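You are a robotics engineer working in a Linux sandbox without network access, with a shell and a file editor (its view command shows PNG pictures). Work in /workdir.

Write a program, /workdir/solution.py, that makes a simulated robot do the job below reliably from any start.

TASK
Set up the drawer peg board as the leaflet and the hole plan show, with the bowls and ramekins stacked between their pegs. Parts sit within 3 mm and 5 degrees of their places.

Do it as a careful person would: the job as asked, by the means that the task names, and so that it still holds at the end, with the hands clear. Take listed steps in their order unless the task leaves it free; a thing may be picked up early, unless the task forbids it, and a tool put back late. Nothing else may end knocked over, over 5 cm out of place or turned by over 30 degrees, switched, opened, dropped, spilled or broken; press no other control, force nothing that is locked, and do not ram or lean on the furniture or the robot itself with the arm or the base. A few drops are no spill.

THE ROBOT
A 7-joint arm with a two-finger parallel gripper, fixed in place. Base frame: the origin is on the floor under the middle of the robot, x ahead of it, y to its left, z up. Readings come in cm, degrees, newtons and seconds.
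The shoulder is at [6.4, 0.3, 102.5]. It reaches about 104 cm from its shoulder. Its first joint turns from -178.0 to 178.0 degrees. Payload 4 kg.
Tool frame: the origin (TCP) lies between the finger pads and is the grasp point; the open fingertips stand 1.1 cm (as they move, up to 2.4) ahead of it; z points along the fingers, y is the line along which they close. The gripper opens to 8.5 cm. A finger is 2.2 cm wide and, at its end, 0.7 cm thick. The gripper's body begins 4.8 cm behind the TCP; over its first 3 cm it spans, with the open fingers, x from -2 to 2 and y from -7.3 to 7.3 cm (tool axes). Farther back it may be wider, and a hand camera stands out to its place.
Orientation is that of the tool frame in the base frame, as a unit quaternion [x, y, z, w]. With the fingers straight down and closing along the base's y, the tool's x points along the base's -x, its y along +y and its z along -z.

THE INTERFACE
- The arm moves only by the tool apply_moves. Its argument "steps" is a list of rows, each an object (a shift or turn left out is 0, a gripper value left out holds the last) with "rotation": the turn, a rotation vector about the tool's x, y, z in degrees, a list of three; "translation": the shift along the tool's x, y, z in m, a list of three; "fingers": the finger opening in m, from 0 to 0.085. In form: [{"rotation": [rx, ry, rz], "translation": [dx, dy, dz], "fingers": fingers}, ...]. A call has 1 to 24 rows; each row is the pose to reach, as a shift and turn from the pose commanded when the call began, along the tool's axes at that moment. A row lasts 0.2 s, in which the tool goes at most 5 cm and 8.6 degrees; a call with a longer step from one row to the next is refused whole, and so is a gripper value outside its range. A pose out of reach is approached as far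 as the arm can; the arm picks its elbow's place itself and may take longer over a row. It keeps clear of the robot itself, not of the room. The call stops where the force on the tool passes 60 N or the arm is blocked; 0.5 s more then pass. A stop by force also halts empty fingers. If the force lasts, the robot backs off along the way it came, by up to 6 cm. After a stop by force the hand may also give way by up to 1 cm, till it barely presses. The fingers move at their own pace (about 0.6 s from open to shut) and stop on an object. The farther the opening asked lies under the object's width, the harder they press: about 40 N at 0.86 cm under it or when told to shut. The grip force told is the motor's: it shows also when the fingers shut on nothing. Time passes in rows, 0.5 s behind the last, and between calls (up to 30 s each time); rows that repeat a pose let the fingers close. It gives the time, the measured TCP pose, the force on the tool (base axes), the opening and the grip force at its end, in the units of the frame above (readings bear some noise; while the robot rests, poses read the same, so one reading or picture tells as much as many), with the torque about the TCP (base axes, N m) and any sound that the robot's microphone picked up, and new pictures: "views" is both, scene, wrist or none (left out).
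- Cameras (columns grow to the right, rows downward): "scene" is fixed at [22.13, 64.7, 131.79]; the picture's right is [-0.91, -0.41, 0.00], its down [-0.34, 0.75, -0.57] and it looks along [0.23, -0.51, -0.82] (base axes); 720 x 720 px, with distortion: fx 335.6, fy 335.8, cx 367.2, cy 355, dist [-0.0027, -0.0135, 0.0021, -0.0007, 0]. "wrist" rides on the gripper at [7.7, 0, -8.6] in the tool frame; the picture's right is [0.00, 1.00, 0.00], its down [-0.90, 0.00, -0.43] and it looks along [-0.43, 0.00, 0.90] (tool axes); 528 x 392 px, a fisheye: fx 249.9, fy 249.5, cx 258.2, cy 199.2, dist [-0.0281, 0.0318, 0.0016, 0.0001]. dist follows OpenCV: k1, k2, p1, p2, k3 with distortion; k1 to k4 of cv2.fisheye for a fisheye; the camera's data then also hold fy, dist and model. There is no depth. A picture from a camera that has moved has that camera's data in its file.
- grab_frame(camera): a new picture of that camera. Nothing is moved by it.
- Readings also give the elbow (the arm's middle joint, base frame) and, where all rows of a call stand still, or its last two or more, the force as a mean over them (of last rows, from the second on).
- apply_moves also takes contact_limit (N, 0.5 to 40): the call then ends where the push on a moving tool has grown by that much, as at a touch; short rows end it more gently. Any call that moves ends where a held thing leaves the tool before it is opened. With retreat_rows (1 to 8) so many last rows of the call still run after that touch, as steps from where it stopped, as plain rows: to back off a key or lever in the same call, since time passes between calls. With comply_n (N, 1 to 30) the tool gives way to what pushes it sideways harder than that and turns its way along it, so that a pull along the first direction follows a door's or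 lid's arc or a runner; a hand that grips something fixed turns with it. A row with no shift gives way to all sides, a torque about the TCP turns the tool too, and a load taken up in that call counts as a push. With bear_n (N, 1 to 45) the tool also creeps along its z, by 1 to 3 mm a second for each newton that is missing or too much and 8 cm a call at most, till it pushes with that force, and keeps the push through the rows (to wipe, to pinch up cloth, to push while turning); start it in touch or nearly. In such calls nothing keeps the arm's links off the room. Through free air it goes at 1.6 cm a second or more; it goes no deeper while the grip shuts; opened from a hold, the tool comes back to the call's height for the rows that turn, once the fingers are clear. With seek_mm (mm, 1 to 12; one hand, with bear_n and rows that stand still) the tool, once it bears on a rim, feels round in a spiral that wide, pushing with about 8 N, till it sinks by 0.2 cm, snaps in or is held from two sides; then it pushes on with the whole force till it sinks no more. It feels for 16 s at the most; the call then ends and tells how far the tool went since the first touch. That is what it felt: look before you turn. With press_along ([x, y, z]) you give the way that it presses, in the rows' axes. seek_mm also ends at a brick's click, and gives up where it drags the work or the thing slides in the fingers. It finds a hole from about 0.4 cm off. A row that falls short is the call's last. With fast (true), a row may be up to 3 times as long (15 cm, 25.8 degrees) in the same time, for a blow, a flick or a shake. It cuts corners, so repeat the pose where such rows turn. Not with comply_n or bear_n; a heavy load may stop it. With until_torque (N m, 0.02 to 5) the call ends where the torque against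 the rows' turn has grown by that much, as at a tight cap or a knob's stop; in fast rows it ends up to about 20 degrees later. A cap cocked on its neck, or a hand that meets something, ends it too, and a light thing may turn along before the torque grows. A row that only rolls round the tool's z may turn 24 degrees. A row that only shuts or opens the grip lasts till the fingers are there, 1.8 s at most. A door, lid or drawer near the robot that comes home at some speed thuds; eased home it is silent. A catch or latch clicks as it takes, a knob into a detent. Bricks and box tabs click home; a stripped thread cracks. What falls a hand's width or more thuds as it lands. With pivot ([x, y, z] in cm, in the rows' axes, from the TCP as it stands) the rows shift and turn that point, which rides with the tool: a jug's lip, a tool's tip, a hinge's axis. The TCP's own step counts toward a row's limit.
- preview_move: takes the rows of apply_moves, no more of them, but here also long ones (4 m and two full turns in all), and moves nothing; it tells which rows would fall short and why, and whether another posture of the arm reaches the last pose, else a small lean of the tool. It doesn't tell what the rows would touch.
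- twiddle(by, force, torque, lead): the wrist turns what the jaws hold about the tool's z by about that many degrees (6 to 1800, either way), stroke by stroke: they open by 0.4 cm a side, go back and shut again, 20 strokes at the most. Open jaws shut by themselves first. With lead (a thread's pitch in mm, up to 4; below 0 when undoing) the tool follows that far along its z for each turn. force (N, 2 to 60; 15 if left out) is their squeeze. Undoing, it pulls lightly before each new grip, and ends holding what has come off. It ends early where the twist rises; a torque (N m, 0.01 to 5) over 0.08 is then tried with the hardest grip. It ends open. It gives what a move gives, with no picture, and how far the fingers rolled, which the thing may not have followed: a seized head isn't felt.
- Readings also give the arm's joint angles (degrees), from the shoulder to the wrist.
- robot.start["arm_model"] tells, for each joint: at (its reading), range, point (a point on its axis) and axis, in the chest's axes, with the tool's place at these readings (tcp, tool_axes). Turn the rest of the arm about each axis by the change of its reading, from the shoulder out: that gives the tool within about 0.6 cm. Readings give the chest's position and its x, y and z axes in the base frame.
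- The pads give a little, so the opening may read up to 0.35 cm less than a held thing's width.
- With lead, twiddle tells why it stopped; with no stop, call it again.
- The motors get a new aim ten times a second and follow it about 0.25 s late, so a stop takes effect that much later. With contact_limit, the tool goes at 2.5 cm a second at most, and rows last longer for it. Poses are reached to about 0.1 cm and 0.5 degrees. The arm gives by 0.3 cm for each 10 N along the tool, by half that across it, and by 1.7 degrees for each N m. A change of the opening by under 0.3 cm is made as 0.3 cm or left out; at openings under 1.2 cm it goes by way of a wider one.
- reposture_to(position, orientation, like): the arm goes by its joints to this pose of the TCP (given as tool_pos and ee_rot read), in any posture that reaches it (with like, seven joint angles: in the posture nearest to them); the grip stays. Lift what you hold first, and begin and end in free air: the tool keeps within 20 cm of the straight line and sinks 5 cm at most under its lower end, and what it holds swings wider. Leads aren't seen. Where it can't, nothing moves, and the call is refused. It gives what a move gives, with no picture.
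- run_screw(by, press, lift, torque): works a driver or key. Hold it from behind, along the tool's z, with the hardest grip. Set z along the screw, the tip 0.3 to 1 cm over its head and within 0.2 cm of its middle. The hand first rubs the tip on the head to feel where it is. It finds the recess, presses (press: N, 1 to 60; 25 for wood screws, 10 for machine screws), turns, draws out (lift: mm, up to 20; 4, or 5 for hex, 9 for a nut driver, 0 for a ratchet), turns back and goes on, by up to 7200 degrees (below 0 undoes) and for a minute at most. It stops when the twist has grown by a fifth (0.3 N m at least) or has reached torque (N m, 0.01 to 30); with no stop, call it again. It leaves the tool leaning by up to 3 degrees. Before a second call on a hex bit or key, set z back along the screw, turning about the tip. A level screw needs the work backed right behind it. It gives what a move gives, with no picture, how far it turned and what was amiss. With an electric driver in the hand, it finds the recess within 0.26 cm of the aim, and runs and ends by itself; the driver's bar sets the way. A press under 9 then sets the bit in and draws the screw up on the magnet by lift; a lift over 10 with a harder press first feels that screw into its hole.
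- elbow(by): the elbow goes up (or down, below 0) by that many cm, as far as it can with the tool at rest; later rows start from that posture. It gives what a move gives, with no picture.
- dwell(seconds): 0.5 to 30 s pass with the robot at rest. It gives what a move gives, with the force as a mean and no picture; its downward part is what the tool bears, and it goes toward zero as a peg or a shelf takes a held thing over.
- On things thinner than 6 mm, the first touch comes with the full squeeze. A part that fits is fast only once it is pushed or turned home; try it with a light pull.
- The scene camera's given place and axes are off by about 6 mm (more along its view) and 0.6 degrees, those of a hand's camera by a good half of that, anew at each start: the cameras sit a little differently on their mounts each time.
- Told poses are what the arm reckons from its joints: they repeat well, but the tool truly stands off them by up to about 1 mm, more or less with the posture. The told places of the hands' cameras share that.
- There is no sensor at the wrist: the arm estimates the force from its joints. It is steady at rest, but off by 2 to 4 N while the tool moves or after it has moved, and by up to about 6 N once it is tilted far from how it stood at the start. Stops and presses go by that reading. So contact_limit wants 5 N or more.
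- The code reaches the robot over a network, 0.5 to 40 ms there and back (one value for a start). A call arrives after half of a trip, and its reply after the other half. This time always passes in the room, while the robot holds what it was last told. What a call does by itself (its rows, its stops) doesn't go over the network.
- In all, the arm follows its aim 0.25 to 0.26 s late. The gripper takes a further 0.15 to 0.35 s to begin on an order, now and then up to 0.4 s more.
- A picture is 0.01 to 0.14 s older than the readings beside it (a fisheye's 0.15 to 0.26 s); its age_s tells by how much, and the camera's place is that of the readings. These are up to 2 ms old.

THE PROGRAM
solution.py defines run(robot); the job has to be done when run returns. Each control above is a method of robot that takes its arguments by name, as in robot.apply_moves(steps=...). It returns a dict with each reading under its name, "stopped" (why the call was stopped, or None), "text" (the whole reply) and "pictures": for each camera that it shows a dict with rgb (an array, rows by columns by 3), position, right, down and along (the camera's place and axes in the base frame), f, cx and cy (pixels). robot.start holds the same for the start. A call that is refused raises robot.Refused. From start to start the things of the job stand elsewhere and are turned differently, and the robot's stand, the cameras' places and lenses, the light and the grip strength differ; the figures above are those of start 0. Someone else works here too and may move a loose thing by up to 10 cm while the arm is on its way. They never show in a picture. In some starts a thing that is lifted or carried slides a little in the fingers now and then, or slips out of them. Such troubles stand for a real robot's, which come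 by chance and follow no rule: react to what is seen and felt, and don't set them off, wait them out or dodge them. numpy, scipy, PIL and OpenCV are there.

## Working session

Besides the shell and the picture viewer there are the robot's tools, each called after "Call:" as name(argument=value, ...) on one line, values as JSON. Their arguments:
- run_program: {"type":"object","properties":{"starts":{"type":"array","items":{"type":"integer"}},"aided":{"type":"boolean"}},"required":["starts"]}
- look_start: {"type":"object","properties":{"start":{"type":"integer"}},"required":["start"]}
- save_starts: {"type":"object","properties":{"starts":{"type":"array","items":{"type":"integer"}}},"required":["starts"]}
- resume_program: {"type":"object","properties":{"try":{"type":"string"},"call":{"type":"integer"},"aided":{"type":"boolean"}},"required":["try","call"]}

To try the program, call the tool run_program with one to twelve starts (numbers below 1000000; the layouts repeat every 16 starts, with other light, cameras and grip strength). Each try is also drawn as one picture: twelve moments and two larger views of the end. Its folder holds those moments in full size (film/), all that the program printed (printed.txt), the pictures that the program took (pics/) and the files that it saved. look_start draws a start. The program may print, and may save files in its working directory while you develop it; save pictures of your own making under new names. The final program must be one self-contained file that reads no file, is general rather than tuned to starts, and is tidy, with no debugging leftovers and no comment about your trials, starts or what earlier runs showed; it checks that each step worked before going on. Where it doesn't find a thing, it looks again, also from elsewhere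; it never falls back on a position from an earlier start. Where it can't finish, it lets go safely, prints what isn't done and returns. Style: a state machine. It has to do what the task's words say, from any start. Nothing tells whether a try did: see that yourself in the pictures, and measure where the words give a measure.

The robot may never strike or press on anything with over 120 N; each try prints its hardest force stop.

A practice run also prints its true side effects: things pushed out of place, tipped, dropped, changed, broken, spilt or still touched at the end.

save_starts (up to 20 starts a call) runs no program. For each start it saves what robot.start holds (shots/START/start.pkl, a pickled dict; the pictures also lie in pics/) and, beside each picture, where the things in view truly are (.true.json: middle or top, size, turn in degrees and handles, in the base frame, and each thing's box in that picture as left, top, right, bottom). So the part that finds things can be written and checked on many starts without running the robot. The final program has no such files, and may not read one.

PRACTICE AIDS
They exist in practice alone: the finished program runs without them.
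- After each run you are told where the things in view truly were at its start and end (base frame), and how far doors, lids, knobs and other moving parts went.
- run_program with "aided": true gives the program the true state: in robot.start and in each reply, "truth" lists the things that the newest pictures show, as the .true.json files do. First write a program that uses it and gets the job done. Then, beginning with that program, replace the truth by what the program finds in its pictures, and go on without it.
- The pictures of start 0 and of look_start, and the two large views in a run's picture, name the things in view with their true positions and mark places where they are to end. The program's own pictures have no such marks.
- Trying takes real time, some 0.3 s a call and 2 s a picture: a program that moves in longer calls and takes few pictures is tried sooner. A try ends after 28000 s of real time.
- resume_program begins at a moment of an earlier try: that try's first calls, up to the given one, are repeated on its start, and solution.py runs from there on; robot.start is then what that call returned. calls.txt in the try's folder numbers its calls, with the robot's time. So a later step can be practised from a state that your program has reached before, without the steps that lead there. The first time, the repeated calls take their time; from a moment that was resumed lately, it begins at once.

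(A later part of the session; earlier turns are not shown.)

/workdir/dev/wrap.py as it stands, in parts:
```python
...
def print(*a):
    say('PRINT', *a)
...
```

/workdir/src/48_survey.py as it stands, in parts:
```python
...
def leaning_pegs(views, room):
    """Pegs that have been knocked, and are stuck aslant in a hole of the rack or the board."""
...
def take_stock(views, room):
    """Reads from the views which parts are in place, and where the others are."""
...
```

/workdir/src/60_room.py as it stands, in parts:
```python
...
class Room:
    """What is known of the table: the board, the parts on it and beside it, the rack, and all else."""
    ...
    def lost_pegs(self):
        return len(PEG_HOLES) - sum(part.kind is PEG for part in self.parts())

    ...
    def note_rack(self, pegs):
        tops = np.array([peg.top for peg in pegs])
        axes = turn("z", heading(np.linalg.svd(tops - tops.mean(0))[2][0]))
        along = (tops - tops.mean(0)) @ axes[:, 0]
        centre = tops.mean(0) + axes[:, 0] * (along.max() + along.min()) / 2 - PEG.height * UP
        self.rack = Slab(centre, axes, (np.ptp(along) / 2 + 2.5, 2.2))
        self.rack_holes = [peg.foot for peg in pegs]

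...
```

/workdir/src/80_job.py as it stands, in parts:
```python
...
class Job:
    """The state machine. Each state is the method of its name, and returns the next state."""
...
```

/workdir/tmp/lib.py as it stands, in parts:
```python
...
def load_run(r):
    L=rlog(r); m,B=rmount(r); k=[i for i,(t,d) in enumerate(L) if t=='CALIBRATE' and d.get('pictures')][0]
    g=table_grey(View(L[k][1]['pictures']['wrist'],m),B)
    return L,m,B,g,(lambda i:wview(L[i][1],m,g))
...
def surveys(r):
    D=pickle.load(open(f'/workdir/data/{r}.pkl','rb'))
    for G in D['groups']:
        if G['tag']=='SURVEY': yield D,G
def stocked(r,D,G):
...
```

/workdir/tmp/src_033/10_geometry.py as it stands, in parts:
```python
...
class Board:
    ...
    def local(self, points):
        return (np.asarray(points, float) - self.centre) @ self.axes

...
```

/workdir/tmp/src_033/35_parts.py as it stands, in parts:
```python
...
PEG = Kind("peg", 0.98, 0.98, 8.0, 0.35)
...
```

```bash
cd /workdir; cat src/60_room.py src/70_plan.py
```

```text
PEG_HOLES = "A1 C1 A4 C4 C5 C7 E5 E7 A8 B7 B9 C8".split()
STACKS = {BLUE: (2, (-10.0, -4.0)), TEAL: (3, (4.0, 4.0)), RAMEKIN: (3, (12.0, -4.0))}
BOARD_THICKNESS = 1.5


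def ground_gap(height):
    """A height over flat ground, which is well known and so counts as a little more."""
    return height + np.clip(2 * height, 0.0, 0.5)


class Slab(NamedTuple):
    """A flat block on the table, by the middle of its top."""
    centre: np.ndarray
    axes: np.ndarray
    half_size: tuple

    def beside(self, points):
        """How far the points are outside its plan; below zero inside."""
        return (np.abs((points - self.centre) @ self.axes[:, :2]) - self.half_size).max(-1)

    def distance(self, points):
        return np.maximum(self.beside(points), points[..., 2] - self.centre[2])

    def gap(self, points):
        return np.maximum(self.beside(points), ground_gap(points[..., 2] - self.centre[2])).min()


class Room:
    """What is known of the table: the board, the parts on it and beside it, the rack, and all else."""

    def __init__(self, board):
        self.board = board
        self.seated = set()
        self.stacked = dict.fromkeys(STACKS, 0)
        self.loose = []
        self.rack = self.clutter = self.ground = self.airspace = self.backdrop = None
        self.raster = plane_points(board.point([0, -3, 0.25]), np.eye(3), (58, 58), 3)
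        self.rack_holes, self.phantoms = [], []

    @property
    def table(self):
        return self.board.centre[2] - BOARD_THICKNESS

    def plate(self):
        return Slab(self.board.point([0, -0.25, 0]), self.board.axes, (18.5, 10.75))

    def slabs(self):
        return [self.plate()] + ([self.rack] if self.rack else [])

    def on_board(self, part):
        return self.plate().beside(part.middle) < 0

    def peg_at(self, hole):
        return Part(PEG, self.board.hole(hole) + PEG.height * UP)

    def dish_at(self, kind, level):
        return Part(kind, self.board.point([*STACKS[kind][1], kind.height + level * kind.step]))

    def parts(self):
        return ([self.peg_at(hole) for hole in self.seated] + self.loose
                + [self.dish_at(kind, level) for kind, count in self.stacked.items() for level in range(count)])

    def ceiling(self):
        """The height above which the way is free."""
        return max([self.board.centre[2] + PEG.height] + [part.surface()[:, 2].max() for part in self.parts()])

    def missing(self):
        """What is still to do, in the leaflet's order: the kind, and its hole or its level in the stack."""
        return ([(PEG, hole) for hole in PEG_HOLES if hole not in self.seated]
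                + [(kind, level) for kind, (count, _) in STACKS.items() for level in range(self.stacked[kind], count)])

    def place_of(self, kind, slot):
        return self.peg_at(slot) if kind is PEG else self.dish_at(kind, slot)

    def lost_pegs(self):
        return len(PEG_HOLES) - sum(part.kind is PEG for part in self.parts())

    def clutter_gap(self, points):
        """The least gap between these points and the things that are no part of the job, up to 6 cm."""
        return 6.0 if self.clutter is None else min(6.0, self.clutter.query(points, distance_upper_bound=6)[0].min())

    def clearance(self, points, ignored=()):
        """The least gap between these points and anything known."""
        points = points[points[:, 2] < self.table + 30]
        if not len(points):
            return 9.0
        gaps = [ground_gap(points[:, 2].min() - self.table)] + [slab.gap(points) for slab in self.slabs()]
        gaps.append(self.clutter_gap(points) - 1.0)
        low = points[points[:, 2] < self.board.centre[2] + 13]
        for part in self.parts() if len(low) else ():
            near = low[np.abs(low[:, :2] - part.middle[:2]).max(1) < 9]
            if len(near) and not any(part is other or np.allclose(part.top, other.top) for other in ignored):
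                gaps.append(part.distance(near).min())
        return float(min(gaps))

    def note_rack(self, pegs):
        tops = np.array([peg.top for peg in pegs])
        axes = turn("z", heading(np.linalg.svd(tops - tops.mean(0))[2][0]))
        along = (tops - tops.mean(0)) @ axes[:, 0]
        centre = tops.mean(0) + axes[:, 0] * (along.max() + along.min()) / 2 - PEG.height * UP
        self.rack = Slab(centre, axes, (np.ptp(along) / 2 + 2.5, 2.2))
        self.rack_holes = [peg.foot for peg in pegs]

    def note_clutter(self, points):
        """Keeps those raised points that belong to no known part, with all that lies below them."""
        for slab in self.slabs():
            points = points[slab.beside(points) > 2.0]
        for part in self.parts():
            margin = np.where(points[:, 2] < self.table + 5.0, 2.5, 1.0)
            points = points[np.hypot(*(points - part.middle)[:, :2].T) > part.kind.radius + margin]
        points = points[cKDTree(points).query_ball_point(points, 2.5, return_length=True) >= 3]
        columns = np.concatenate([points - drop * UP for drop in (0, 2, 4, 6)])
        self.clutter = cKDTree(columns[columns[:, 2] > self.table + 0.5]) if len(points) else None

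    def note_bounds(self, shoulder):
        """The table is known as far as things stand on it; beyond them there may be its edge, or a wall."""
        points = [part.middle[:2] for part in self.loose]
        points += [(slab.centre + slab.axes @ [a * slab.half_size[0], b * slab.half_size[1], 0])[:2]
                   for slab in self.slabs() for a in (-1, 1) for b in (-1, 1)]
        self.ground, self.airspace = ConvexHull(points), ConvexHull(points + [shoulder[:2]])

    def free_spots(self, radius, flare, reserved):
        """Spots on the table or the board with this much room round them, the roomiest first; some places are reserved.

        The outer `flare` of that room may lie over the edge of the board or the rack.
        """
        spots = plane_points(self.board.centre, self.board.axes, (45, 30), 1).reshape(-1, 3)
        spots = spots[beyond(self.ground, spots) < 0]
        plate = self.plate().beside(spots)
        spots[plate > 0, 2] = self.table
        room = [np.abs(plate) + flare] + [slab.beside(spots) + flare for slab in self.slabs()[1:]]
        room += [part.distance(spots * [1, 1, 0] + part.top[2] * UP) for part in self.parts() + reserved]
        if self.clutter is not None:
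            room.append(self.clutter.query(spots + 2 * UP)[0] - 2.0)
        room, chosen = np.min(room, axis=0), []
        while len(chosen) < 40 and room.max() > radius:
            chosen.append(spots[room.argmax()])
            room[np.linalg.norm(spots - chosen[-1], axis=1) < 2.4] = 0.0
        return chosen

    def covering(self, parts):
        """Loose dishes under whose rims a peg among these parts is lying."""
        pegs = [part.surface() for part in parts if part.kind is PEG and part.lean > 45]
        return [dish for dish in self.loose if dish.kind is not PEG
                and any(np.hypot(*(peg - dish.top)[:, :2].T).min() < dish.kind.radius for peg in pegs)]


class Stance(NamedTuple):
    """Where the hand takes or leaves a part, its opening there, and the way along which it comes and goes empty.

    With a `rake`, the part is first rolled aside by so much, and the hand goes with it.
    """
    position: np.ndarray
    axes: np.ndarray
    opening: float
    way: np.ndarray
    cost: float = 0.0
    rake: np.ndarray = np.zeros(3)


BOWLS = BLUE, TEAL
PINCH_DEPTH = 0.9
SLIDE_ROOM = {PEG: PIN + 1.5, BLUE: 1.0, TEAL: 1.0, RAMEKIN: 1.0}
LET_GO = {PEG: 3.0, BLUE: 1.4, TEAL: 1.4, RAMEKIN: 6.3}


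def pinch_point(bowl, side):
    """Where the middle between two fingers lies that pinch the rim on this side."""
    return bowl.top + unit(side - (side @ bowl.up) * bowl.up) * (bowl.kind.radius - 0.27)


def pinch_depth(bowl):
    """How far the fingertips reach past the rim of a held bowl, given in the tool's frame."""
    return fingertip_reach(0.5) - pinch_point(bowl, -bowl.top * [0, 1, 0])[2]


def centred(part):
    """A part, in the tool's frame, as the shutting fingers move it to their middle."""
    if part.kind in BOWLS:
        return Part(part.kind, part.top - [0, pinch_point(part, -part.top * [0, 1, 0])[1], 0], part.up)
    return Part(part.kind, part.top * [1, 0, 1], unit(part.up * [1, 0, 1]))


def bowl_grasps(bowl, outward, nested):
    """Pinches of the rim, with the fingers along the wall; shallow and narrow ones for a bowl that sits in another."""
    tilt = righting(UP, bowl.up)
    depth, opening = (0.6, 1.3) if nested else (PINCH_DEPTH, 2.6)
    for swing in range(-120, 121, 15):
        for side in (1, -1):
            axes = tilt @ hand_axes(outward + swing + 90 * side, 0, side * WALL_SLOPE)
            lip = pinch_point(bowl, -tilt @ turn("z", outward + swing)[:, 0])
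            position = lip + (depth - fingertip_reach(0.5)) * axes[:, 2]
            yield Stance(position, axes, opening, axes[:, 2], abs(swing) / 30 + 0.7 * (side < 0))


def upright_grasps(part, outward, facings):
    """Grips across the top of a standing peg or ramekin."""
    tilt = righting(UP, part.up)
    for pitch in range(0, 41, 5):
        for facing in facings:
            axes = tilt @ hand_axes(facing, pitch)
            if part.kind is PEG:
                position, opening = part.top - 0.8 * part.up, 3.4
            else:
                position, opening = part.top - 0.9 * part.up - 1.3 * axes[:, 2], 7.0
            yield Stance(position, axes, opening, -part.up, pitch / 5 + abs(wrap(facing - outward)) / 60)


def lying_grasps(peg, swings, pitches, rolls, alongs, liked, openings=(3.4, 2.7)):
    """Grips across a lying peg, so far `along` it from its top. Those nearest the `liked` pitch cost least."""
    slope = righting(unit(peg.up * [1, 1, 0]), peg.up)
    for swing, pitch, roll, along, opening in product(swings, pitches, rolls, alongs, openings):
        axes = spin(np.radians(roll) * peg.up) @ slope @ hand_axes(heading(-peg.up) + swing, pitch)
        sine, cosine = np.sin(np.radians(pitch)), np.cos(np.radians(pitch))
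        x = -0.6 * np.clip(pitch / 30, -1, 1)
        on_pad = np.array([x, 0.0, fingertip_reach(2.0) - (0.75 - 0.03 * abs(roll) - (1.1 - abs(x)) * abs(sine)) / cosine])
        cost = abs(pitch - liked) / 15 + abs(roll) / 6 + abs(along - 4) / 2 + 3.4 - opening
        yield Stance(peg.top - along * peg.up - axes @ on_pad, axes, opening, -UP, cost)


class Planner:
    """Chooses poses and paths that the arm reaches and that keep the hand clear of everything."""

    def __init__(self, arm, room, camera):
        self.arm, self.room, self.camera = arm, room, camera
        self.failed = []

    def hand(self, opening):
        return hand_points(round(opening, 1), tuple(self.camera))

    def overreach(self, stance):
        """How much farther than the fingers the wrist swings out of the known room, toward where a wall may be."""
        wrist, tcp = beyond(self.room.airspace, stance.position - np.outer([self.arm.hand_length, 0], stance.axes[:, 2]))
        return max(0.0, wrist - max(tcp, 0.0))

    def rated(self, stance, ignored, least, spare):
        """The stance with the cost of its tightness and awkwardness added, or None if it will not do.

        It needs a gap of `least` to all things and some reach left; with `spare`, a little more of each.
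        """
        above = stance.position - 3 * stance.way
        above = np.array([*above[:2], max(above[2], stance.position[2] + 10)])
        joints = self.arm.joints_for(stance.position, stance.axes, 2.0 + spare)
        if joints is None or self.arm.joints_for(above, stance.axes, 2.0 + spare) is None:
            return None
        failed = [other for other in self.failed if np.linalg.norm(stance.position - other.position) < 2.5]
        alike = [other for other in failed if angle_between(stance.axes, other.axes) < 12]
        if self.overreach(stance) > 7 or sum(np.linalg.norm(stance.position - other.position) < 1.0 for other in alike) > 1:
            return None
        hand = self.hand(stance.opening) @ stance.axes.T
        if self.room.clearance(hand + stance.position, ignored) < least:
            return None
        stops = [stance.position - back * stance.way for back in (0, 1.5, 3)] + [stance.position + 2 * UP, (above + stance.position) / 2]
        swept = np.concatenate([hand + stop for stop in stops])
        gap = self.room.clearance(swept, ignored)
        if gap < least + 0.15 * spare:
            return None
        tightness = 5 * max(0.0, 0.9 - gap) + 0.5 * max(0.0, 5.0 - self.room.clutter_gap(swept))
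        repeats = 2 * len(alike) + 3 * sum((stance.axes[:, 1] @ other.axes[:, 1]) ** 2 for other in failed)
        awkwardness = abs(joints[6]) / 150 + abs(joints[4]) / 60 + max(0.0, 12 - joints[5] * np.cos(np.radians(joints[4]))) / 4
        return stance._replace(cost=stance.cost + awkwardness + tightness + repeats + self.overreach(stance))

    def ranked(self, stances, ignored, least, spare=False):
        rated = (self.rated(stance, ignored, least, spare) for stance in stances)
        return sorted((stance for stance in rated if stance), key=lambda stance: stance.cost)

    def grasps(self, part, direct=True):
        room, outward = self.room, self.arm.azimuth(part.top)
        below = [other for other in room.parts() if other.kind is part.kind and flat_distance(other.top, part.top) < 1.5
                 and 0 < part.top[2] - other.top[2] < 1.6 * part.kind.step]
        if part.kind in BOWLS:
            return self.ranked(bowl_grasps(part, outward, bool(below)), [part, *below], 0.15 if below else 0.3)
        if part.kind is PEG and part.lean > 45 and direct:
            slanted = lying_grasps(part, [0], range(35, 61, 5), [0], [1.6], 55)
            return self.ranked((stance for stance in slanted if self.overreach(stance) < 2), [part], 0.3)
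        if part.kind is PEG and part.lean > 45:
            plain = lying_grasps(part, (0, 180), range(-15, 46, 15), [0], np.linspace(1.2, 6.8, 5), 0)
            tight = lying_grasps(part, (0, 180), range(-30, 61, 10), (0, -12, 12), np.linspace(0.1, 7.9, 13), 0, [2.7])
            return (self.ranked(plain, [part], 0.3) or self.raking_grasps(part, 0.3)
                    or self.ranked(tight, [part], 0.1) or self.raking_grasps(part, 0.1))
        if part.kind is RAMEKIN and flat_distance(part.top, room.dish_at(RAMEKIN, 0).top) < 1.0:
            return self.ranked(upright_grasps(part, outward, room.board.yaw + np.arange(45, 360, 90)), [part, *below], -0.4)
        return self.ranked(upright_grasps(part, outward, outward + np.arange(-120, 121, 30)), [part, *below], 0.3)

    def raking_stops(self, stance):
        """Where the hand goes, its fingertips just higher than the board, to roll a peg aside and centre it between them."""
        hand = self.hand(stance.opening) @ stance.axes.T
        lowest = hand[self.hand(stance.opening)[:, 1] * (stance.axes[:, 1] @ stance.rake) < 0, 2].min()
        start = np.array([*stance.position[:2], self.room.board.centre[2] + 0.12 - lowest])
        play = (stance.opening / 2 - 0.7) * unit(stance.rake)
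        return [start, start + stance.rake + play, start + stance.rake - play, start + stance.rake]

    def raking_grasps(self, peg, least):
        """Grips of a peg that has rolled against the side of the board or the rack, where no finger has room."""
        room, found = self.room, []
        for shift in (1.0, -1.0, 1.25, -1.25, 1.6, -1.6, 2.1, -2.1) if peg.middle[2] < room.table + 1.2 else ():
            rake = shift * unit(np.cross(UP, peg.up))
            rolled = Part(PEG, peg.top + rake, peg.up)
            if room.clearance(rolled.surface() + 0.3 * UP, [peg]) < 0.2:
                continue
            rolls = -np.sign(shift) * np.array([0, 10, 18])
            grips = lying_grasps(rolled, (0, 180), range(-30, 46, 15), rolls, np.linspace(1.2, 6.8, 5), 0, (2.7, 2.4))
            for stance in self.ranked(grips, [peg], least):
                stance = stance._replace(position=stance.position - rake, rake=rake)
                hand = self.hand(stance.opening) @ stance.axes.T
                if room.clearance(np.concatenate([hand + stop for stop in self.raking_stops(stance)]), [peg]) > 0.15:
                    found.append(stance)
        return sorted(found, key=lambda stance: stance.cost)

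    def nudge(self, dish, place, extra):
        """A stance astride the rim, from which one pad can push a dish toward its place, and that push; or None."""
        room, off, opening, gap = self.room, (dish.top - place.top) * [1, 1, 0], 2.4, 0.35
        level_axis = turn("z", self.arm.azimuth(dish.top))[:, 1]
        stances = []
        for angle, facing, slant in product(room.board.yaw + np.arange(0, 360, 7.5), (90, -90), (0, 10, 20)):
            side = turn("z", angle)[:, 0]
            if side @ unit(off) > 0.7:
                axes = spin(-np.radians(slant) * level_axis) @ hand_axes(angle + facing)
                pad = np.array([0, np.sign(facing) * opening / 2, fingertip_reach(opening) - 0.5])
                stances.append(Stance(dish.top + (dish.kind.radius + gap) * side - axes @ pad, axes, opening, -UP,
                                      12 * (1 - side @ unit(off)) + slant / 5))
        stack = [room.dish_at(dish.kind, level) for level in range(room.stacked[dish.kind])]
        for stance in self.ranked(stances, stack, -0.2 if dish.kind is RAMEKIN else 0.3):
            side = unit(stance.axes[:, 1] * [1, 1, 0]) * np.sign(stance.axes[:, 1] @ off)
            return stance, -(gap + off @ side + extra) * side
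        return None

    def stance_for(self, held, goal, axes):
        """The stance, turned as little as can be from `axes`, that puts the held part on its goal."""
        axes = righting(axes @ held.up, goal.up) @ axes
        way = axes[:, 2] if held.kind in BOWLS else -UP
        return Stance(goal.top - axes @ held.top, axes, LET_GO[held.kind], way)

    def placing(self, held, goal, axes, origin=None):
        """The best stance for putting a held part on its goal, or None. Planned ahead, the part is still at `origin`."""
        if goal.lean > 45:
            under = unit(np.cross(held.up, [0, 1, 0])) * np.copysign(1.0, held.up[0])
            level = unit(goal.up * [1, 1, 0])
            options = [np.column_stack([level, -UP, np.cross(UP, level)]) @ np.array([held.up, under, np.cross(held.up, under)])]
        else:
            axes = self.stance_for(held, goal, axes).axes
            square = self.room.board.yaw - heading(axes[:, 1])
            options = [turn("z", square + angle) @ axes for angle in range(0, 360, 15)]
        below = [self.room.dish_at(held.kind, level) for level in range(self.room.stacked.get(held.kind, 0))]
        stances = self.ranked((self.stance_for(held, goal, option) for option in options), below + [origin] * bool(origin),
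                              -0.4 if held.kind is RAMEKIN else 0.05, bool(origin))
        return stances[0] if stances else None

    def direct(self, part, goal):
        """The best grasp by which the part can go straight to its goal, or None."""
        hopeless = set()
        for grasp in self.grasps(part):
            held = part.within(grasp.position, grasp.axes)
            key = tuple(np.round(held.up, 2) + 0.0)
            if key not in hopeless and self.placing(held, goal, grasp.axes, part):
                return grasp
            hopeless.add(key)
        return None

    def rests(self, kind, lasting):
        """Ways in which a part of this kind could rest elsewhere; if for long, then clear of the places still to be filled."""
        room, lying = self.room, kind is PEG
        reserved = [room.place_of(*slot) for slot in room.missing() if lasting and slot[0] is not kind]
        for spot in room.free_spots(3.0 if lying else kind.radius + 1.0, kind.radius - kind.foot_radius, reserved):
            for swing in (0, -40, 40, -80, 80, -130, 130, 180) if lying else (0,):
                up = -turn("z", self.arm.azimuth(spot) + swing)[:, 0] if lying else UP
                rest = Part(kind, spot + (kind.radius * UP + kind.height / 2 * up if lying else kind.height * UP), up)
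                if not room.covering([rest]) and all(slab.distance(rest.surface()).min() > -0.1 for slab in room.slabs()):
                    yield rest

    def relay(self, held, axes, goal, origin=None):
        """A rest for a held part from which it can easily go straight to its goal (if it has one), or None."""
        options = []
        for rest in self.rests(held.kind, goal is None and held.kind is not PEG):
            if goal and held.kind is not PEG and flat_distance(rest.top, self.arm.shoulder) > 68:
                continue
            stance = self.room.clearance(rest.surface() + UP, [origin] * bool(origin)) > 1.0 and self.placing(held, rest, axes, origin)
            grasp = stance and (self.direct(rest, goal) if goal else stance)
            if grasp:
                options.append((stance.cost + grasp.cost + 0.1 * len(options), rest))
            if len(options) == (1 if origin else 8):
                break
        return min(options, key=lambda option: option[0])[1] if options else None

    def path(self, position, axes, held):
        """Poses that lead to this one: straight if that is clear, else over the top of everything."""
        arm, room = self.arm, self.room
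        cloud = self.hand(max(arm.fingers, arm.opening))
        if held:
            cloud = np.concatenate([cloud, held.surface(), [held.foot - SLIDE_ROOM[held.kind] * UP]])
        ends = [(arm.aim, arm.aim_axes), (position, axes)]
        twists = [wrap(heading((righting(a[:, 2], -UP) @ a)[:, 0]) - arm.azimuth(p)) for p, a in ends]
        level = room.ceiling() + 1.2 - min((cloud @ a.T)[:, 2].min() for _, a in ends)
        needed = min(1.0, *(room.clearance(p + cloud @ a.T) - 0.2 for p, a in ends))
        options = [[ends[1]]] if abs(twists[1] - twists[0]) < 100 and flat_distance(arm.aim, position) < 30 else []
        for rise, pull in ((0, 0), (2, 8), (6, 16)):
            first, last = (np.array([*p[:2], max(p[2], level + rise)]) for p, _ in ends)
            middle = (first + last) / 2
            outward = unit((middle - arm.shoulder) * [1, 1, 0])
            middle += outward * (max(flat_distance(middle, arm.shoulder) - pull, 36.0) - flat_distance(middle, arm.shoulder))
            slant = righting(-UP, unit(arm.aim_axes[:, 2] + axes[:, 2]))
            turning = [(middle, slant @ hand_axes(arm.azimuth(middle) + np.mean(twists)))]
            plain = pull == 0 and abs(twists[1] - twists[0]) < 100 and flat_distance((first + last) / 2, arm.shoulder) > 30
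            options.append([(first, arm.aim_axes), *([] if plain else turning), (last, axes), ends[1]])
        best = None
        for path in options:
            poses = between([ends[0], *path], 2.5)
            gap = min(room.clearance(p + cloud @ a.T) for p, a in poses)
            if gap >= needed and all(arm.joints_for(p, a, 1.0) is not None for p, a in path[1:]):
                return path
            if len(path) > 1 and (best is None or gap > best[0] + 0.3):
                best = gap, path
        return best[1]

    def hover(self, stance, held=None):
        """The position above a stance at which the hand and its load are clear of everything."""
        cloud = self.hand(stance.opening) if held is None else np.concatenate([self.hand(stance.opening), held.surface()])
        depth = -(cloud @ stance.axes.T)[:, 2].min() + (SLIDE_ROOM[held.kind] if held else 0.0)
        above = stance.position - (0 if held else 3) * stance.way
        return np.array([*above[:2], max(above[2], self.room.ceiling() + 1.3 + depth)])

    def vantage(self, point, pitch, aside=0.0):
        """A pose with the camera at this point, or as near to it as the arm gets."""
        axes = hand_axes(self.arm.azimuth(point), pitch)
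        outward = turn("z", self.arm.azimuth(point))[:, 0]
        position = point - axes @ self.camera
        for shift in sorted(range(-40, 21, 2), key=abs):
            pose = position + shift * outward, axes
            if (self.arm.joints_for(*pose, 4.0) is not None and self.room.clearance(pose[0] + self.hand(WIDE) @ axes.T) > 2.0
                    and flat_distance(pose[0] - self.arm.hand_length * axes[:, 2], self.arm.shoulder) > 23):
                return pose[0] + aside * axes[:, 1], axes
        raise Halted("no vantage point")
```

```bash
cd /workdir; cat src/48_survey.py src/50_arm.py; cat tmp/lib.py; cat tmp/t66.py
```

```text
def best_views(views, part, count=4):
    """The views that show most of the part, from steeply above and near by."""
    def merit(view):
        sight = unit(view.place - part.top)[2]
        shown = view.at(view.clear, part.surface()[:30])[1].mean()
        return shown * sight ** 2 * (sight > 0.55)

    merits = np.array([merit(view) for view in views])
    return [views[k] for k in np.argsort(-merits)[:count] if merits[k] > 0.15]


def confirmed(part, least=0.55):
    """Whether the outline fitted in at least two views."""
    return (part.shares.mean(1) > least).sum() >= 2


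def without(view, parts):
    """A copy of the view in which these parts count as out of sight."""
    view = copy(view)
    view.clear = view.clear.copy()
    hidden = np.zeros_like(view.clear)
    for part in parts:
        cv2.fillConvexPoly(hidden, cv2.convexHull(np.round(view.project(part.surface())).astype(np.int32)), 1)
    view.clear[cv2.dilate(hidden, np.ones((5, 5), np.uint8)) > 0] = 0
    return view


def peg_near(views, peg):
    """The peg that stands at about this place, or None. It is judged by its colour and by its top, which nothing hides."""
    near = best_views(views, peg, 5)
    if not near:
        return None
    fitted = fit_part(near, peg, (0.3, 0.3, 0.1, 0, 0, 0))
    brown, _ = brown_map(views, fitted.top - np.arange(0.5, PEG.height)[:, None] * UP)
    dbg("   peg near", peg.top, fitted.top - peg.top, brown.mean(), fitted.shares[:, 1])  # dbg
    shown = np.sort(fitted.shares[:, 1])[-2:].mean() > 0.62 and brown.mean() > 0.8
    return fitted if shown and np.linalg.norm(fitted.top - peg.top) < 0.5 else None


def dish_near(views, dish, grounds=()):
    """The upright dish at about this place, or None. One that is close to one of the grounds stands on it."""
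    views = best_views(views, dish)
    if len(views) < 2:
        return None
    dish = fit_part(views, dish, (1, 1, 1, 0, 0, 0))
    for ground in grounds:
        if abs(dish.foot[2] - ground) < 0.5:
            dish = fit_part(views, Part(dish.kind, [*dish.top[:2], ground + dish.kind.height]), LEVEL)
    return dish if confirmed(dish, 0.5) else None


def stack_top(views, places):
    """The highest dish near any of these places, which lie one above the other; or None."""
    for place in reversed(places):
        dish = dish_near(views, place)
        if dish and dish.top[2] > place.top[2] - 0.55 * place.kind.step:
            return dish
    return None


def gather(guesses, confirm, known):
    """Those guessed parts that are none of the known ones, and that can be confirmed."""
    def is_new(part):
        return all(flat_distance(part.top, other.top) > 0.8 * (part.kind.radius + other.kind.radius) for other in known + found)

    found = []
    for guess in sorted(guesses, key=lambda part: -part.share):
        part = is_new(guess) and confirm(guess)
        if part and is_new(part):
            found.append(part)
    return found


def leaning_pegs(views, room):
    """Pegs that have been knocked, and are stuck aslant in a hole of the rack or the board."""
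    views, found = [without(view, room.parts()) for view in views], []
    ups = unit(plane_points(PEG.height * UP, np.eye(3), (3.4, 3.4), 3).reshape(-1, 3))
    for hole in room.rack_holes + [room.board.hole(name) for name in PEG_HOLES]:
        near = best_views(views, Part(PEG, hole + PEG.height * UP), 5)
        if near and all(flat_distance(hole, part.foot) > 1.5 for part in room.parts() + found):
            tops = hole + 0.25 * UP + PEG.height * ups
            marks = np.mean([peg_likeness(view, tops, ups) for view in near], axis=0)
            peg = marks.max() > 0.55 and fit_part(near, Part(PEG, tops[marks.argmax()], ups[marks.argmax()]), ANY_WAY)
            dbg("   leaning", room.board.local(hole), marks.max(), peg and (peg.lean, peg.shares.mean(1)))  # dbg
            if peg and confirmed(peg, 0.7) and peg.lean > 10:
                found.append(peg)
    return found


def fallen_pegs(views, room):
    """Pegs that lie about, the likeliest first. What was brown before any peg had fallen does not count."""
    views = [without(view, room.parts()) for view in views]
    brown, shown = brown_map(views, room.raster)
    scores, angles = bars(np.maximum(brown - room.backdrop, 0.0), shown, 3)
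    likely, found = peaks(scores, 13, 0.35), []
    for score, middle, angle in sorted(zip(scores[likely], room.raster[likely], angles[likely]), key=lambda bar: -bar[0])[:5]:
        near = best_views(views, Part(PEG, middle), 5)
        if near and all(peg.distance(middle) > 0.5 for _, peg in found):
            peg = settle_lying(near, middle, angle)
            dbg("   bar", room.board.local(middle), score, room.board.local(peg.middle), round(peg.lean), peg.shares.mean(1))  # dbg
            if score > 0.58 or confirmed(peg):
                found.append((score - 0.25 * sum(peg.distance(spot) < 1.0 for spot in room.phantoms), peg))
    return [peg for _, peg in sorted(found, key=lambda entry: -entry[0])]


def fit_fallen(views, part, room):
    """Fits a part that lies in any way. A peg that is nearly flat on the table or the board is taken to be so."""
    part = fit_part(views, part, ANY_WAY)
    for ground in (room.table, room.board.centre[2]):
        if part.kind is PEG and abs(part.lean - 90) < 4 and abs(part.middle[2] - PEG.radius - ground) < 0.3:
            up = unit(part.up * [1, 1, 0])
            return fit_part(views, Part(PEG, [*part.middle[:2], ground + PEG.radius] + up * PEG.height / 2, up), (1, 1, 0, 0, 0, 5))
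    return part


def take_stock(views, room):
    """Reads from the views which parts are in place, and where the others are."""
    board = room.board
    room.seated = {hole for hole in PEG_HOLES if peg_near(views, room.peg_at(hole))}
    room.loose = []
    for kind, (count, _) in STACKS.items():
        places = [room.dish_at(kind, level) for level in range(count)]
        dish = stack_top(views, places)
        room.stacked[kind] = 0 if dish is None else int(np.clip(round((dish.top[2] - places[0].top[2]) / kind.step), 0, count - 1)) + 1
        if dish is not None and flat_distance(dish.top, places[0].top) > 0.6:
            room.stacked[kind] -= 1
            room.loose.append(dish)
    centre = board.point([0, -5, 0])
    if len(room.seated) < len(PEG_HOLES):
        guesses = [peg for view in views for peg in standing_pegs(view, centre + 7.9 * UP, board.axes, (45, 27))
                   if peg.share > 0.75]
        room.loose += gather(guesses, lambda peg: peg_near(views, peg), room.parts())[:len(PEG_HOLES) - len(room.seated)]
    for kind, (count, _) in STACKS.items():
        if room.stacked[kind] < count:
            guesses = [dish for view in views for dish in upright_dishes(view, kind, centre + (kind.height - 1.2) * UP, board.axes, (54, 34))
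                       if dish.share > 0.4]
            dishes = gather(guesses, lambda dish: dish_near(views, dish, (room.table, board.centre[2])),
                            [part for part in room.parts() if part.kind is not PEG])
            room.loose += [dish for dish in dishes if -0.7 < dish.foot[2] - room.table < 5.0]


class Halted(Exception):
    """A move ended before its goal."""


class Arm:
    """Moves the arm by poses in the base frame, and keeps its commanded and its measured pose."""

    def __init__(self, robot):
        self.robot = robot
        model = robot.start["arm_model"]
        points = np.array(model["point"], float)
        self.shoulder = points[1] + robot.start["chest position"]
        self.upper_arm, self.forearm = np.linalg.norm(points[[3, 5]] - points[[1, 3]], axis=1)
        self.hand_length = np.linalg.norm(points[5] - model["tcp"])
        self.note(robot.start)
        self.aim, self.aim_axes = self.position, self.axes
        self.fingers = min(self.opening, WIDE)

    def note(self, reply):
        self.reply = reply
        self.position = np.array(reply["tool_pos"], float)
        self.axes = Rotation.from_quat(reply["ee_rot"]).as_matrix()
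        self.opening = float(reply["opening"])

    def azimuth(self, point):
        return heading(point - self.shoulder)

    def joints_for(self, position, axes, slack=2.5):
        """Joint angles for a pose with the elbow straight up, or None where the arm cannot well take it."""
        wrist = position - self.hand_length * axes[:, 2] - self.shoulder
        span, a, b = np.linalg.norm(wrist), self.upper_arm, self.forearm
        if not 0.39 * (a + b) < span < a + b - slack or np.hypot(*wrist[:2]) < 18:
            return None
        bend = np.degrees(np.arccos((span ** 2 - a * a - b * b) / (2 * a * b)))
        tilt = np.degrees(np.arccos(wrist[2] / span) - np.arccos((span ** 2 + a * a - b * b) / (2 * a * span)))
        hand = (turn("z", heading(wrist)) @ turn("y", tilt + bend)).T @ axes @ turn("z", 180)
        swing = (heading(hand[:, 2]) + 90) % 180 - 90 if hand[2, 2] < 0.98 else 0.0
        hand = turn("z", -swing) @ hand
        nod = np.degrees(np.arctan2(hand[0, 2], hand[2, 2]))
        roll = -heading((turn("y", -nod) @ hand)[:, 0])
        if abs(nod) > 110 or abs(roll) > 160:
            return None
        return np.array([heading(wrist), tilt, 0.0, bend, -swing, nod, roll])

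    def elbow_offset(self):
        """How far the elbow has wandered sideways."""
        outward = turn("z", self.azimuth(self.position - self.hand_length * self.axes[:, 2]))
        return abs((self.reply["elbow"] - self.shoulder) @ outward[:, 1])

    def flipped(self):
        """Whether the wrist has turned over, as it may when it passes through straight."""
        return abs(self.reply["joint angles"][4]) > 110

    def rows(self, poses):
        return [{"translation": ((position - self.aim) @ self.aim_axes / 100).tolist(),
                 "rotation": Rotation.from_matrix(self.aim_axes.T @ axes).as_rotvec(degrees=True).tolist(),
                 "fingers": self.fingers / 100} for position, axes in poses]

    def can_follow(self, path):
        return "fall short" not in self.robot.preview_move(steps=self.rows(path))["text"]

    def send(self, poses, **options):
        self.note(self.robot.apply_moves(steps=self.rows(poses), **options))
        self.aim, self.aim_axes = poses[-1]
        return self.reply["stopped"]

    def halt(self, why):
        self.aim, self.aim_axes = self.position, self.axes
        raise Halted(why)

    def go(self, *path, step=4.0, picture=False):
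        """Moves through poses (position, axes), easing in and out of each; may end with a sharp picture.

        Swinging a slanted hand makes the elbow wander, so the move goes in stretches and the elbow is raised between.
        """
        def swing():
            pointing = [self.aim_axes[:, 2]] + [axes[:, 2] for _, axes in poses]
            return np.degrees(np.cumsum(np.linalg.norm(np.diff(pointing, axis=0), axis=1)))

        poses = between([(self.aim, self.aim_axes), *path], step)
        poses += poses[-1:] * (3 if picture else 0)
        wide = swing()[-1] > 30
        while poses:
            if self.elbow_offset() > (9 if abs(self.reply["joint angles"][5]) > 20 else 12 if wide else 25):
                self.note(self.robot.elbow(by=30))
            count = min(24, int(np.searchsorted(swing(), 13)) if wide and swing()[-1] > 17 else len(poses))
            stretch, poses = poses[:count], poses[count:]
            stopped = self.send(stretch, **{"views": "wrist"} if picture and not poses else {})
            if stopped or np.linalg.norm(self.position - self.aim) > 1.2 or angle_between(self.axes, self.aim_axes) > 4:
                self.halt(stopped or "the arm fell short")
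        self.aim = self.aim + 0.2 * (self.position - self.aim)

    def shift(self, by, **options):
        self.go((self.aim + by, self.aim_axes), **options)

    def feel(self, by, limit, step=0.5):
        """Moves slowly in a straight line, up to a touch of `limit` newtons; tells whether there was one."""
        start, way, force = self.aim, unit(by), np.array(self.reply["wrist_force"])
        count = min(23, int(np.linalg.norm(by) / step) + 1)
        poses = [(start + by * (k + 1) / count, self.aim_axes) for k in range(count)]
        stopped = self.send(poses + poses[-1:], contact_limit=limit)
        if stopped and "now the measured" in stopped:
            self.halt(stopped)
        if stopped:
            self.aim = start + way * ((self.position - start) @ way)
        return bool(stopped) or (force - self.reply["wrist_force"]) @ way > 6.5

    def bring(self, point, target, limit, step=0.5):
        """Feels its way until a point that rides with the tool is at the target; tells of a touch."""
        return self.feel(target - (self.aim + self.position) / 2 - self.axes @ point, limit, step)

    def grip(self, opening):
        self.fingers = opening
        self.send([(self.aim, self.aim_axes)] * 2)

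    def repose(self, position, axes):
        """Goes to a pose by the joints, into the posture with the elbow straight up."""
        like = self.joints_for(position, axes, 0.5)
        if like is None:
            raise Halted("no posture for the pose")
        self.note(self.robot.reposture_to(position=position.tolist(), like=like.tolist(),
                                          orientation=Rotation.from_matrix(axes).as_quat().tolist()))
        self.aim, self.aim_axes = position, axes
        if self.reply["stopped"]:
            self.halt(self.reply["stopped"])

    def unflip(self):
        """Carries the slightly bent hand round the line of the forearm, until the wrist is the right way round."""
        wrist = self.aim - self.hand_length * self.aim_axes[:, 2]
        for _ in range(9):
            twist, forearm, pointing = self.reply["joint angles"][4], unit(wrist - self.reply["elbow"]), self.aim_axes[:, 2]
            if abs(twist) > 20:
                aside = unit(pointing - (pointing @ forearm) * forearm)
                wanted = spin(np.radians(np.clip(twist, -40, 40)) * forearm) @ (0.8 * forearm + 0.6 * aside)
                self.go((wrist + self.hand_length * wanted, righting(pointing, wanted) @ self.aim_axes))
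import glob,pickle,json,time
for _f in sorted(glob.glob('/workdir/src/*.py')): exec(compile(open(_f).read(),_f,'exec'))
np.set_printoptions(precision=2, suppress=True, linewidth=180)
def shot(s): return pickle.load(open(f'/workdir/shots/{s}/start.pkl','rb'))
def truth(s): return json.load(open(f'/workdir/shots/{s}/pics/000_scene.true.json'))['things']
def true_board(s):
    b=truth(s)[0]; B=Board(b['centre'][:2]+[75.5],b['yaw']); return Board(B.point([0,.25,0]),B.yaw)
def rlog(r): return pickle.load(open(glob.glob(f'/workdir/runs/{r}/log.pkl')[0],'rb'))
def calib(shots,board):
    obs=[]
    for pic in shots:
        v=View(pic); b=find_board(v,board.centre,30)[0]; i,uv=measure_holes(v,b); obs.append((v,i,uv))
    def f(x):
        b=Board(board.centre+x[6:9],board.yaw+x[9]); out=[]
        for v,i,uv in obs:
            v.set_mount(x[:6]); out.append((v.project(b.point(DOTS[i]))-uv).ravel())
        return np.concatenate(out)
    r=least_squares(f,np.zeros(10),loss='soft_l1',f_scale=0.3)
    print('cal',np.degrees(r.x[:3]),r.x[3:],np.sqrt((r.fun**2).mean()),[len(o[1]) for o in obs])
    return r.x[:6],Board(board.centre+r.x[6:9],board.yaw+r.x[9])
def wview(d,mount,g):
    v=View(d['pictures']['wrist'],mount); R=Rotation.from_quat(d['ee_rot']).as_matrix()
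    return paint(mask_hand(v,np.array(d['tool_pos']),R,d['opening']),g)
import re
def dbg(*a): pass
say=print
def rmount(r):
    t=[l for l in open(glob.glob(f'/workdir/runs/{r}/log.txt')[0]) if l.startswith('MOUNT')][-1]
    m,c,y=[json.loads(x) for x in re.findall(r'\[.*?\]',t)]
    return np.array(m),Board(c,y[0])

def draw(v,parts,s=2):
    im=cv2.resize((255*(v.rgb/255)**0.7).astype(np.uint8)[...,::-1],None,fx=s,fy=s,interpolation=cv2.INTER_CUBIC)
    cs,_=cv2.findContours(cv2.resize(v.clear,None,fx=s,fy=s,interpolation=cv2.INTER_NEAREST),cv2.RETR_LIST,cv2.CHAIN_APPROX_NONE); cv2.drawContours(im,cs,-1,(255,0,255),1)
    for part in parts:
        for p in outline(v,part)[0]: cv2.circle(im,tuple(np.round((p+.5)*s-.5).astype(int).tolist()),1,(0,255,0),-1)
    return im
def crop(v,parts,pt,r=60,s=3):
    im=cv2.copyMakeBorder(draw(v,parts,s),r*s,r*s,r*s,r*s,cv2.BORDER_CONSTANT); x,y=np.clip(np.round(v.project(pt)).astype(int),0,[527,391])*s
    return im[y:y+2*r*s,x:x+2*r*s].copy()
def grid(ims,cols,f='tmp/z.png'):
    ims=list(ims)
    while len(ims)%cols: ims.append(ims[0]*0)
    cv2.imwrite(f,np.vstack([np.hstack(ims[i:i+cols]) for i in range(0,len(ims),cols)]))
def oldcal(r):
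    L=rlog(r); s=int(r.split('start')[1]); pics=[d['pictures']['wrist'] for t,d in L if t=='cal' and d.get('pictures')]
    m,B=calib(pics,true_board(s)); return L,m,B,table_grey(View(pics[0],m),B)
def pose(d): return np.array(d['tool_pos']),Rotation.from_quat(d['ee_rot']).as_matrix()
def load_run(r):
    L=rlog(r); m,B=rmount(r); k=[i for i,(t,d) in enumerate(L) if t=='CALIBRATE' and d.get('pictures')][0]
    g=table_grey(View(L[k][1]['pictures']['wrist'],m),B)
    return L,m,B,g,(lambda i:wview(L[i][1],m,g))
def mkjob(s):
    d=pickle.load(open('/workdir/tmp/rooms.pkl','rb'))[s]
    class Rb: start=d['start']; log=[0]; tag=''
    j=Job(Rb); room=j.room=Room(Board(d['c'],d['y'])); K={k.name:k for k in (PEG,BLUE,TEAL,RAMEKIN)}
    room.loose=[Part(K[n],t) for n,t in d['loose']]; room.note_rack([p for p in room.loose if p.kind is PEG])
    room.clutter=None if d['clutter'] is None else cKDTree(d['clutter']); room.note_bounds(j.arm.shoulder)
    j.planner=Planner(j.arm,room,d['cam']); return j
def unpack(s,D):
    p=dict(s['pic']); p['rgb']=cv2.imdecode(p['rgb'],1)
    return wview(dict(s,pictures=dict(wrist=p)),D['m'],D['g'])
def surveys(r):
    D=pickle.load(open(f'/workdir/data/{r}.pkl','rb'))
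    for G in D['groups']:
        if G['tag']=='SURVEY': yield D,G
def stocked(r,D,G):
    import os
    f=f"/workdir/data/room_{r}_{G['call']}.pkl"; views=[unpack(s,D) for s in G['shots'][:18]]
    K={k.name:k for k in (PEG,BLUE,TEAL,RAMEKIN)}
    if not os.path.exists(f):
        j=Job.__new__(Job); j.room=room=Room(Board(D['c'],D['y'])); j.mount=D['m']
        j.locate_board(best_views(views[:12],Part(BLUE,room.board.centre))); take_stock(views[:12],room)
        pairs=[(2,3),(4,5),(6,7),(8,9)] ; 
        P=[(a,a+1) for a in range(11) if abs(np.linalg.norm(views[a].place-views[a+1].place)-5)<0.3]
        raised=np.concatenate([raised_points(views[a],views[b],room.table) for a,b in P])
        pickle.dump(dict(c=room.board.centre,y=room.board.yaw,seated=room.seated,stacked={k.name:n for k,n in room.stacked.items()},loose=[(p.kind.name,p.top,p.up) for p in room.loose],raised=raised),open(f,'wb'))
    S=pickle.load(open(f,'rb')); room=Room(Board(S['c'],S['y'])); room.seated=S['seated']; room.stacked={K[k]:n for k,n in S['stacked'].items()}; room.loose=[Part(K[n],t,u) for n,t,u in S['loose']]
    return views,room,S['raised']
import sys
exec(open('/workdir/tmp/lib.py').read())
for r in sys.argv[1:]:
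    back=None
    for D,G in surveys(r):
        views,room,raised=stocked(r,D,G)
        if back is None:
            back=room.raster,brown_map([without(v,room.parts()) for v in views],room.raster)[0]; continue
        room.raster,room.backdrop=back
        log=[]; dbg=lambda *a: log.append(a)
        t=time.time(); F=fallen_pegs(views,room); t=time.time()-t
        T=[x for x in G['truth'] if x['name']=='drawer peg' and x['tilt']>20]
        s=''
        for p in F:
            d=min([(min(np.linalg.norm(p.middle+k*p.up-x['centre']) for k in (-.5,.5)),x['tilt']) for x in T],default=(9,0))
            s+=f" [err {d[0]:.2f} lean {p.lean:.0f}/{d[1]} sh {p.shares.mean():.2f}]"
        print(r[9:],G['call'],f"T{len(T)} t{t:.0f}",'bars',[round(a[2],2) for a in log],s)
```

```bash
cd /workdir; ls data | head -50; ls runs | tail -20; cat > tmp/t88.py <<'E'
exec(open('/workdir/tmp/lib.py').read())
L,m,B,g,V=load_run('035_start12')
idx=[i for i,(t,d) in enumerate(L) if t=='SURVEY' and d.get('pictures')]
print(idx)
first=[i for i in idx if i<40]; sec=[i for i in idx if 43<=i<=75]
j=Job.__new__(Job); j.room=room=Room(B); j.mount=m
v1=[V(i) for i in first]; take_stock(v1,room); room.note_rack([p for p in room.loose if p.kind is PEG])
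v2=[V(i) for i in sec]; take_stock(v2[:12],room); print('lost',room.lost_pegs(),len(v2))
dbg=print
t=time.time(); F=leaning_pegs(v2,room); print(time.time()-t)
for p in F: print(B.local(p.middle),p.lean,p.shares.mean(1))
E
python3 tmp/t88.py
```

```text
021_start210.pkl
021_start219.pkl
029_start0.pkl
029_start11.pkl
029_start14.pkl
029_start5.pkl
room_021_start210_12.pkl
room_021_start210_239.pkl
room_021_start210_89.pkl
room_021_start219_109.pkl
room_021_start219_13.pkl
room_021_start219_292.pkl
room_029_start0_1079.pkl
room_029_start0_13.pkl
room_029_start0_154.pkl
room_029_start0_219.pkl
room_029_start0_305.pkl
room_029_start0_408.pkl
room_029_start0_43.pkl
room_029_start0_497.pkl
room_029_start0_589.pkl
room_029_start0_681.pkl
room_029_start0_775.pkl
room_029_start0_868.pkl
room_029_start11_110.pkl
room_029_start11_12.pkl
room_029_start11_234.pkl
room_029_start11_338.pkl
room_029_start11_42.pkl
room_029_start11_476.pkl
room_029_start11_612.pkl
room_029_start11_765.pkl
room_029_start11_860.pkl
room_029_start14_12.pkl
room_029_start14_1333.pkl
room_029_start14_1420.pkl
room_029_start14_143.pkl
room_029_start14_2006.pkl
room_029_start14_2097.pkl
room_029_start14_287.pkl
room_029_start14_359.pkl
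room_029_start14_42.pkl
room_029_start14_532.pkl
room_029_start14_704.pkl
room_029_start14_748.pkl
room_029_start5_12.pkl
room_029_start5_216.pkl
room_029_start5_288.pkl
room_029_start5_397.pkl
room_029_start5_74.pkl
029_start14
029_start3
029_start5
029_start7
030_start11
031_start11
032_start11
033_start1
033_start12
033_start2
033_start4
033_start6
033_start8
034_start1
034_start12
034_start7
034_start8
035_start12
035_start2
035_start7
[13, 15, 16, 18, 19, 21, 22, 24, 25, 27, 28, 30, 43, 45, 46, 48, 49, 51, 52, 54, 55, 57, 58, 60, 62, 64, 66, 68, 70, 72]
lost 2 18
   leaning [-20.2  -19.89  -0.05] 0.97694707 (15.75921514053339, array([0.92, 0.91, 0.94, 0.89]))
   leaning [-16.02 -19.68  -0.  ] 0.22300057 False
   leaning [-16.  -8.   0.] 0.22929776 False
   leaning [-16.   0.   0.] 0.16914812 False
   leaning [-4. -8.  0.] 0.13835533 False
   leaning [-4. -0.  0.] 0.10180726 False
   leaning [0. 0. 0.] 0.07277984 False
   leaning [ 8. -0.  0.] 0.10278392 False
   leaning [-0.  8.  0.] 0.096839115 False
   leaning [8. 8. 0.] 0.09403153 False
   leaning [12. -8.  0.] 0.14613305 False
   leaning [ 8. -4.  0.] 0.096638955 False
   leaning [16. -4.  0.] 0.11751308 False
   leaning [12.  0.  0.] 0.07720209 False
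1.4720630645751953
[-20.8  -20.97   4.04] 15.75921514053339 [0.92 0.91 0.94 0.89]
```

```bash
cd /workdir; cat > tmp/t89.py <<'E'
import sys
exec(open('/workdir/tmp/lib.py').read())
for r in sys.argv[1:]:
    holes=None
    for D,G in surveys(r):
        views,room,raised=stocked(r,D,G)
        if holes is None:
            room.note_rack([p for p in room.loose if p.kind is PEG]); holes=room.rack_holes; continue
        room.rack_holes=holes
        log=[]; dbg=lambda *a: log.append(a)
        F=leaning_pegs(views,room)
        T=[round(x['tilt']) for x in G['truth'] if x['name']=='drawer peg' and x['tilt']>5]
        print(r,G['call'],T,'max',max([round(a[2],2) for a in log],default=0),[(room.board.local(p.middle),round(p.lean)) for p in F])
E
python3 tmp/t89.py 021_start210 021_start219 029_start0 029_start11 029_start14 029_start5
```

```text
021_start210 89 [] max 0.26 []
021_start210 239 [] max 0.27 []
021_start219 109 [] max 0.29 []
021_start219 292 [] max 0.2 []
029_start0 43 [90] max 0.57 []
029_start0 154 [9, 74] max 0.94 []
029_start0 219 [90, 90] max 0.42 []
029_start0 305 [90, 75] max 0.27 []
029_start0 408 [90, 102] max 0.24 []
029_start0 497 [90, 90] max 0.25 []
029_start0 589 [90, 90] max 0.48 []
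029_start0 681 [90, 90] max 0.58 []
029_start0 775 [90, 90] max 0.23 []
029_start0 868 [90] max 0.28 []
029_start0 1079 [90, 90] max 0.39 []
029_start11 42 [90] max 0.29 []
029_start11 110 [90] max 0.25 []
029_start11 234 [90] max 0.27 []
029_start11 338 [90] max 0.26 []
029_start11 476 [90] max 0.53 []
029_start11 612 [90] max 0.27 []
029_start11 765 [90] max 0.29 []
029_start11 860 [90] max 0.23 []
029_start14 42 [90] max 0.51 []
029_start14 143 [90] max 0.22 []
029_start14 287 [90] max 0.36 []
029_start14 359 [90] max 0.26 []
029_start14 532 [90] max 0.26 []
029_start14 704 [90] max 0.26 []
029_start14 748 [90] max 0.24 []
029_start14 1333 [90] max 0.25 []
029_start14 1420 [90] max 0.23 []
029_start14 2006 [90] max 0.33 []
029_start14 2097 [101] max 0.29 []
029_start5 74 [90] max 0.37 []
029_start5 216 [90] max 0.27 []
029_start5 288 [90] max 0.27 []
029_start5 397 [90] max 0.45 []
```

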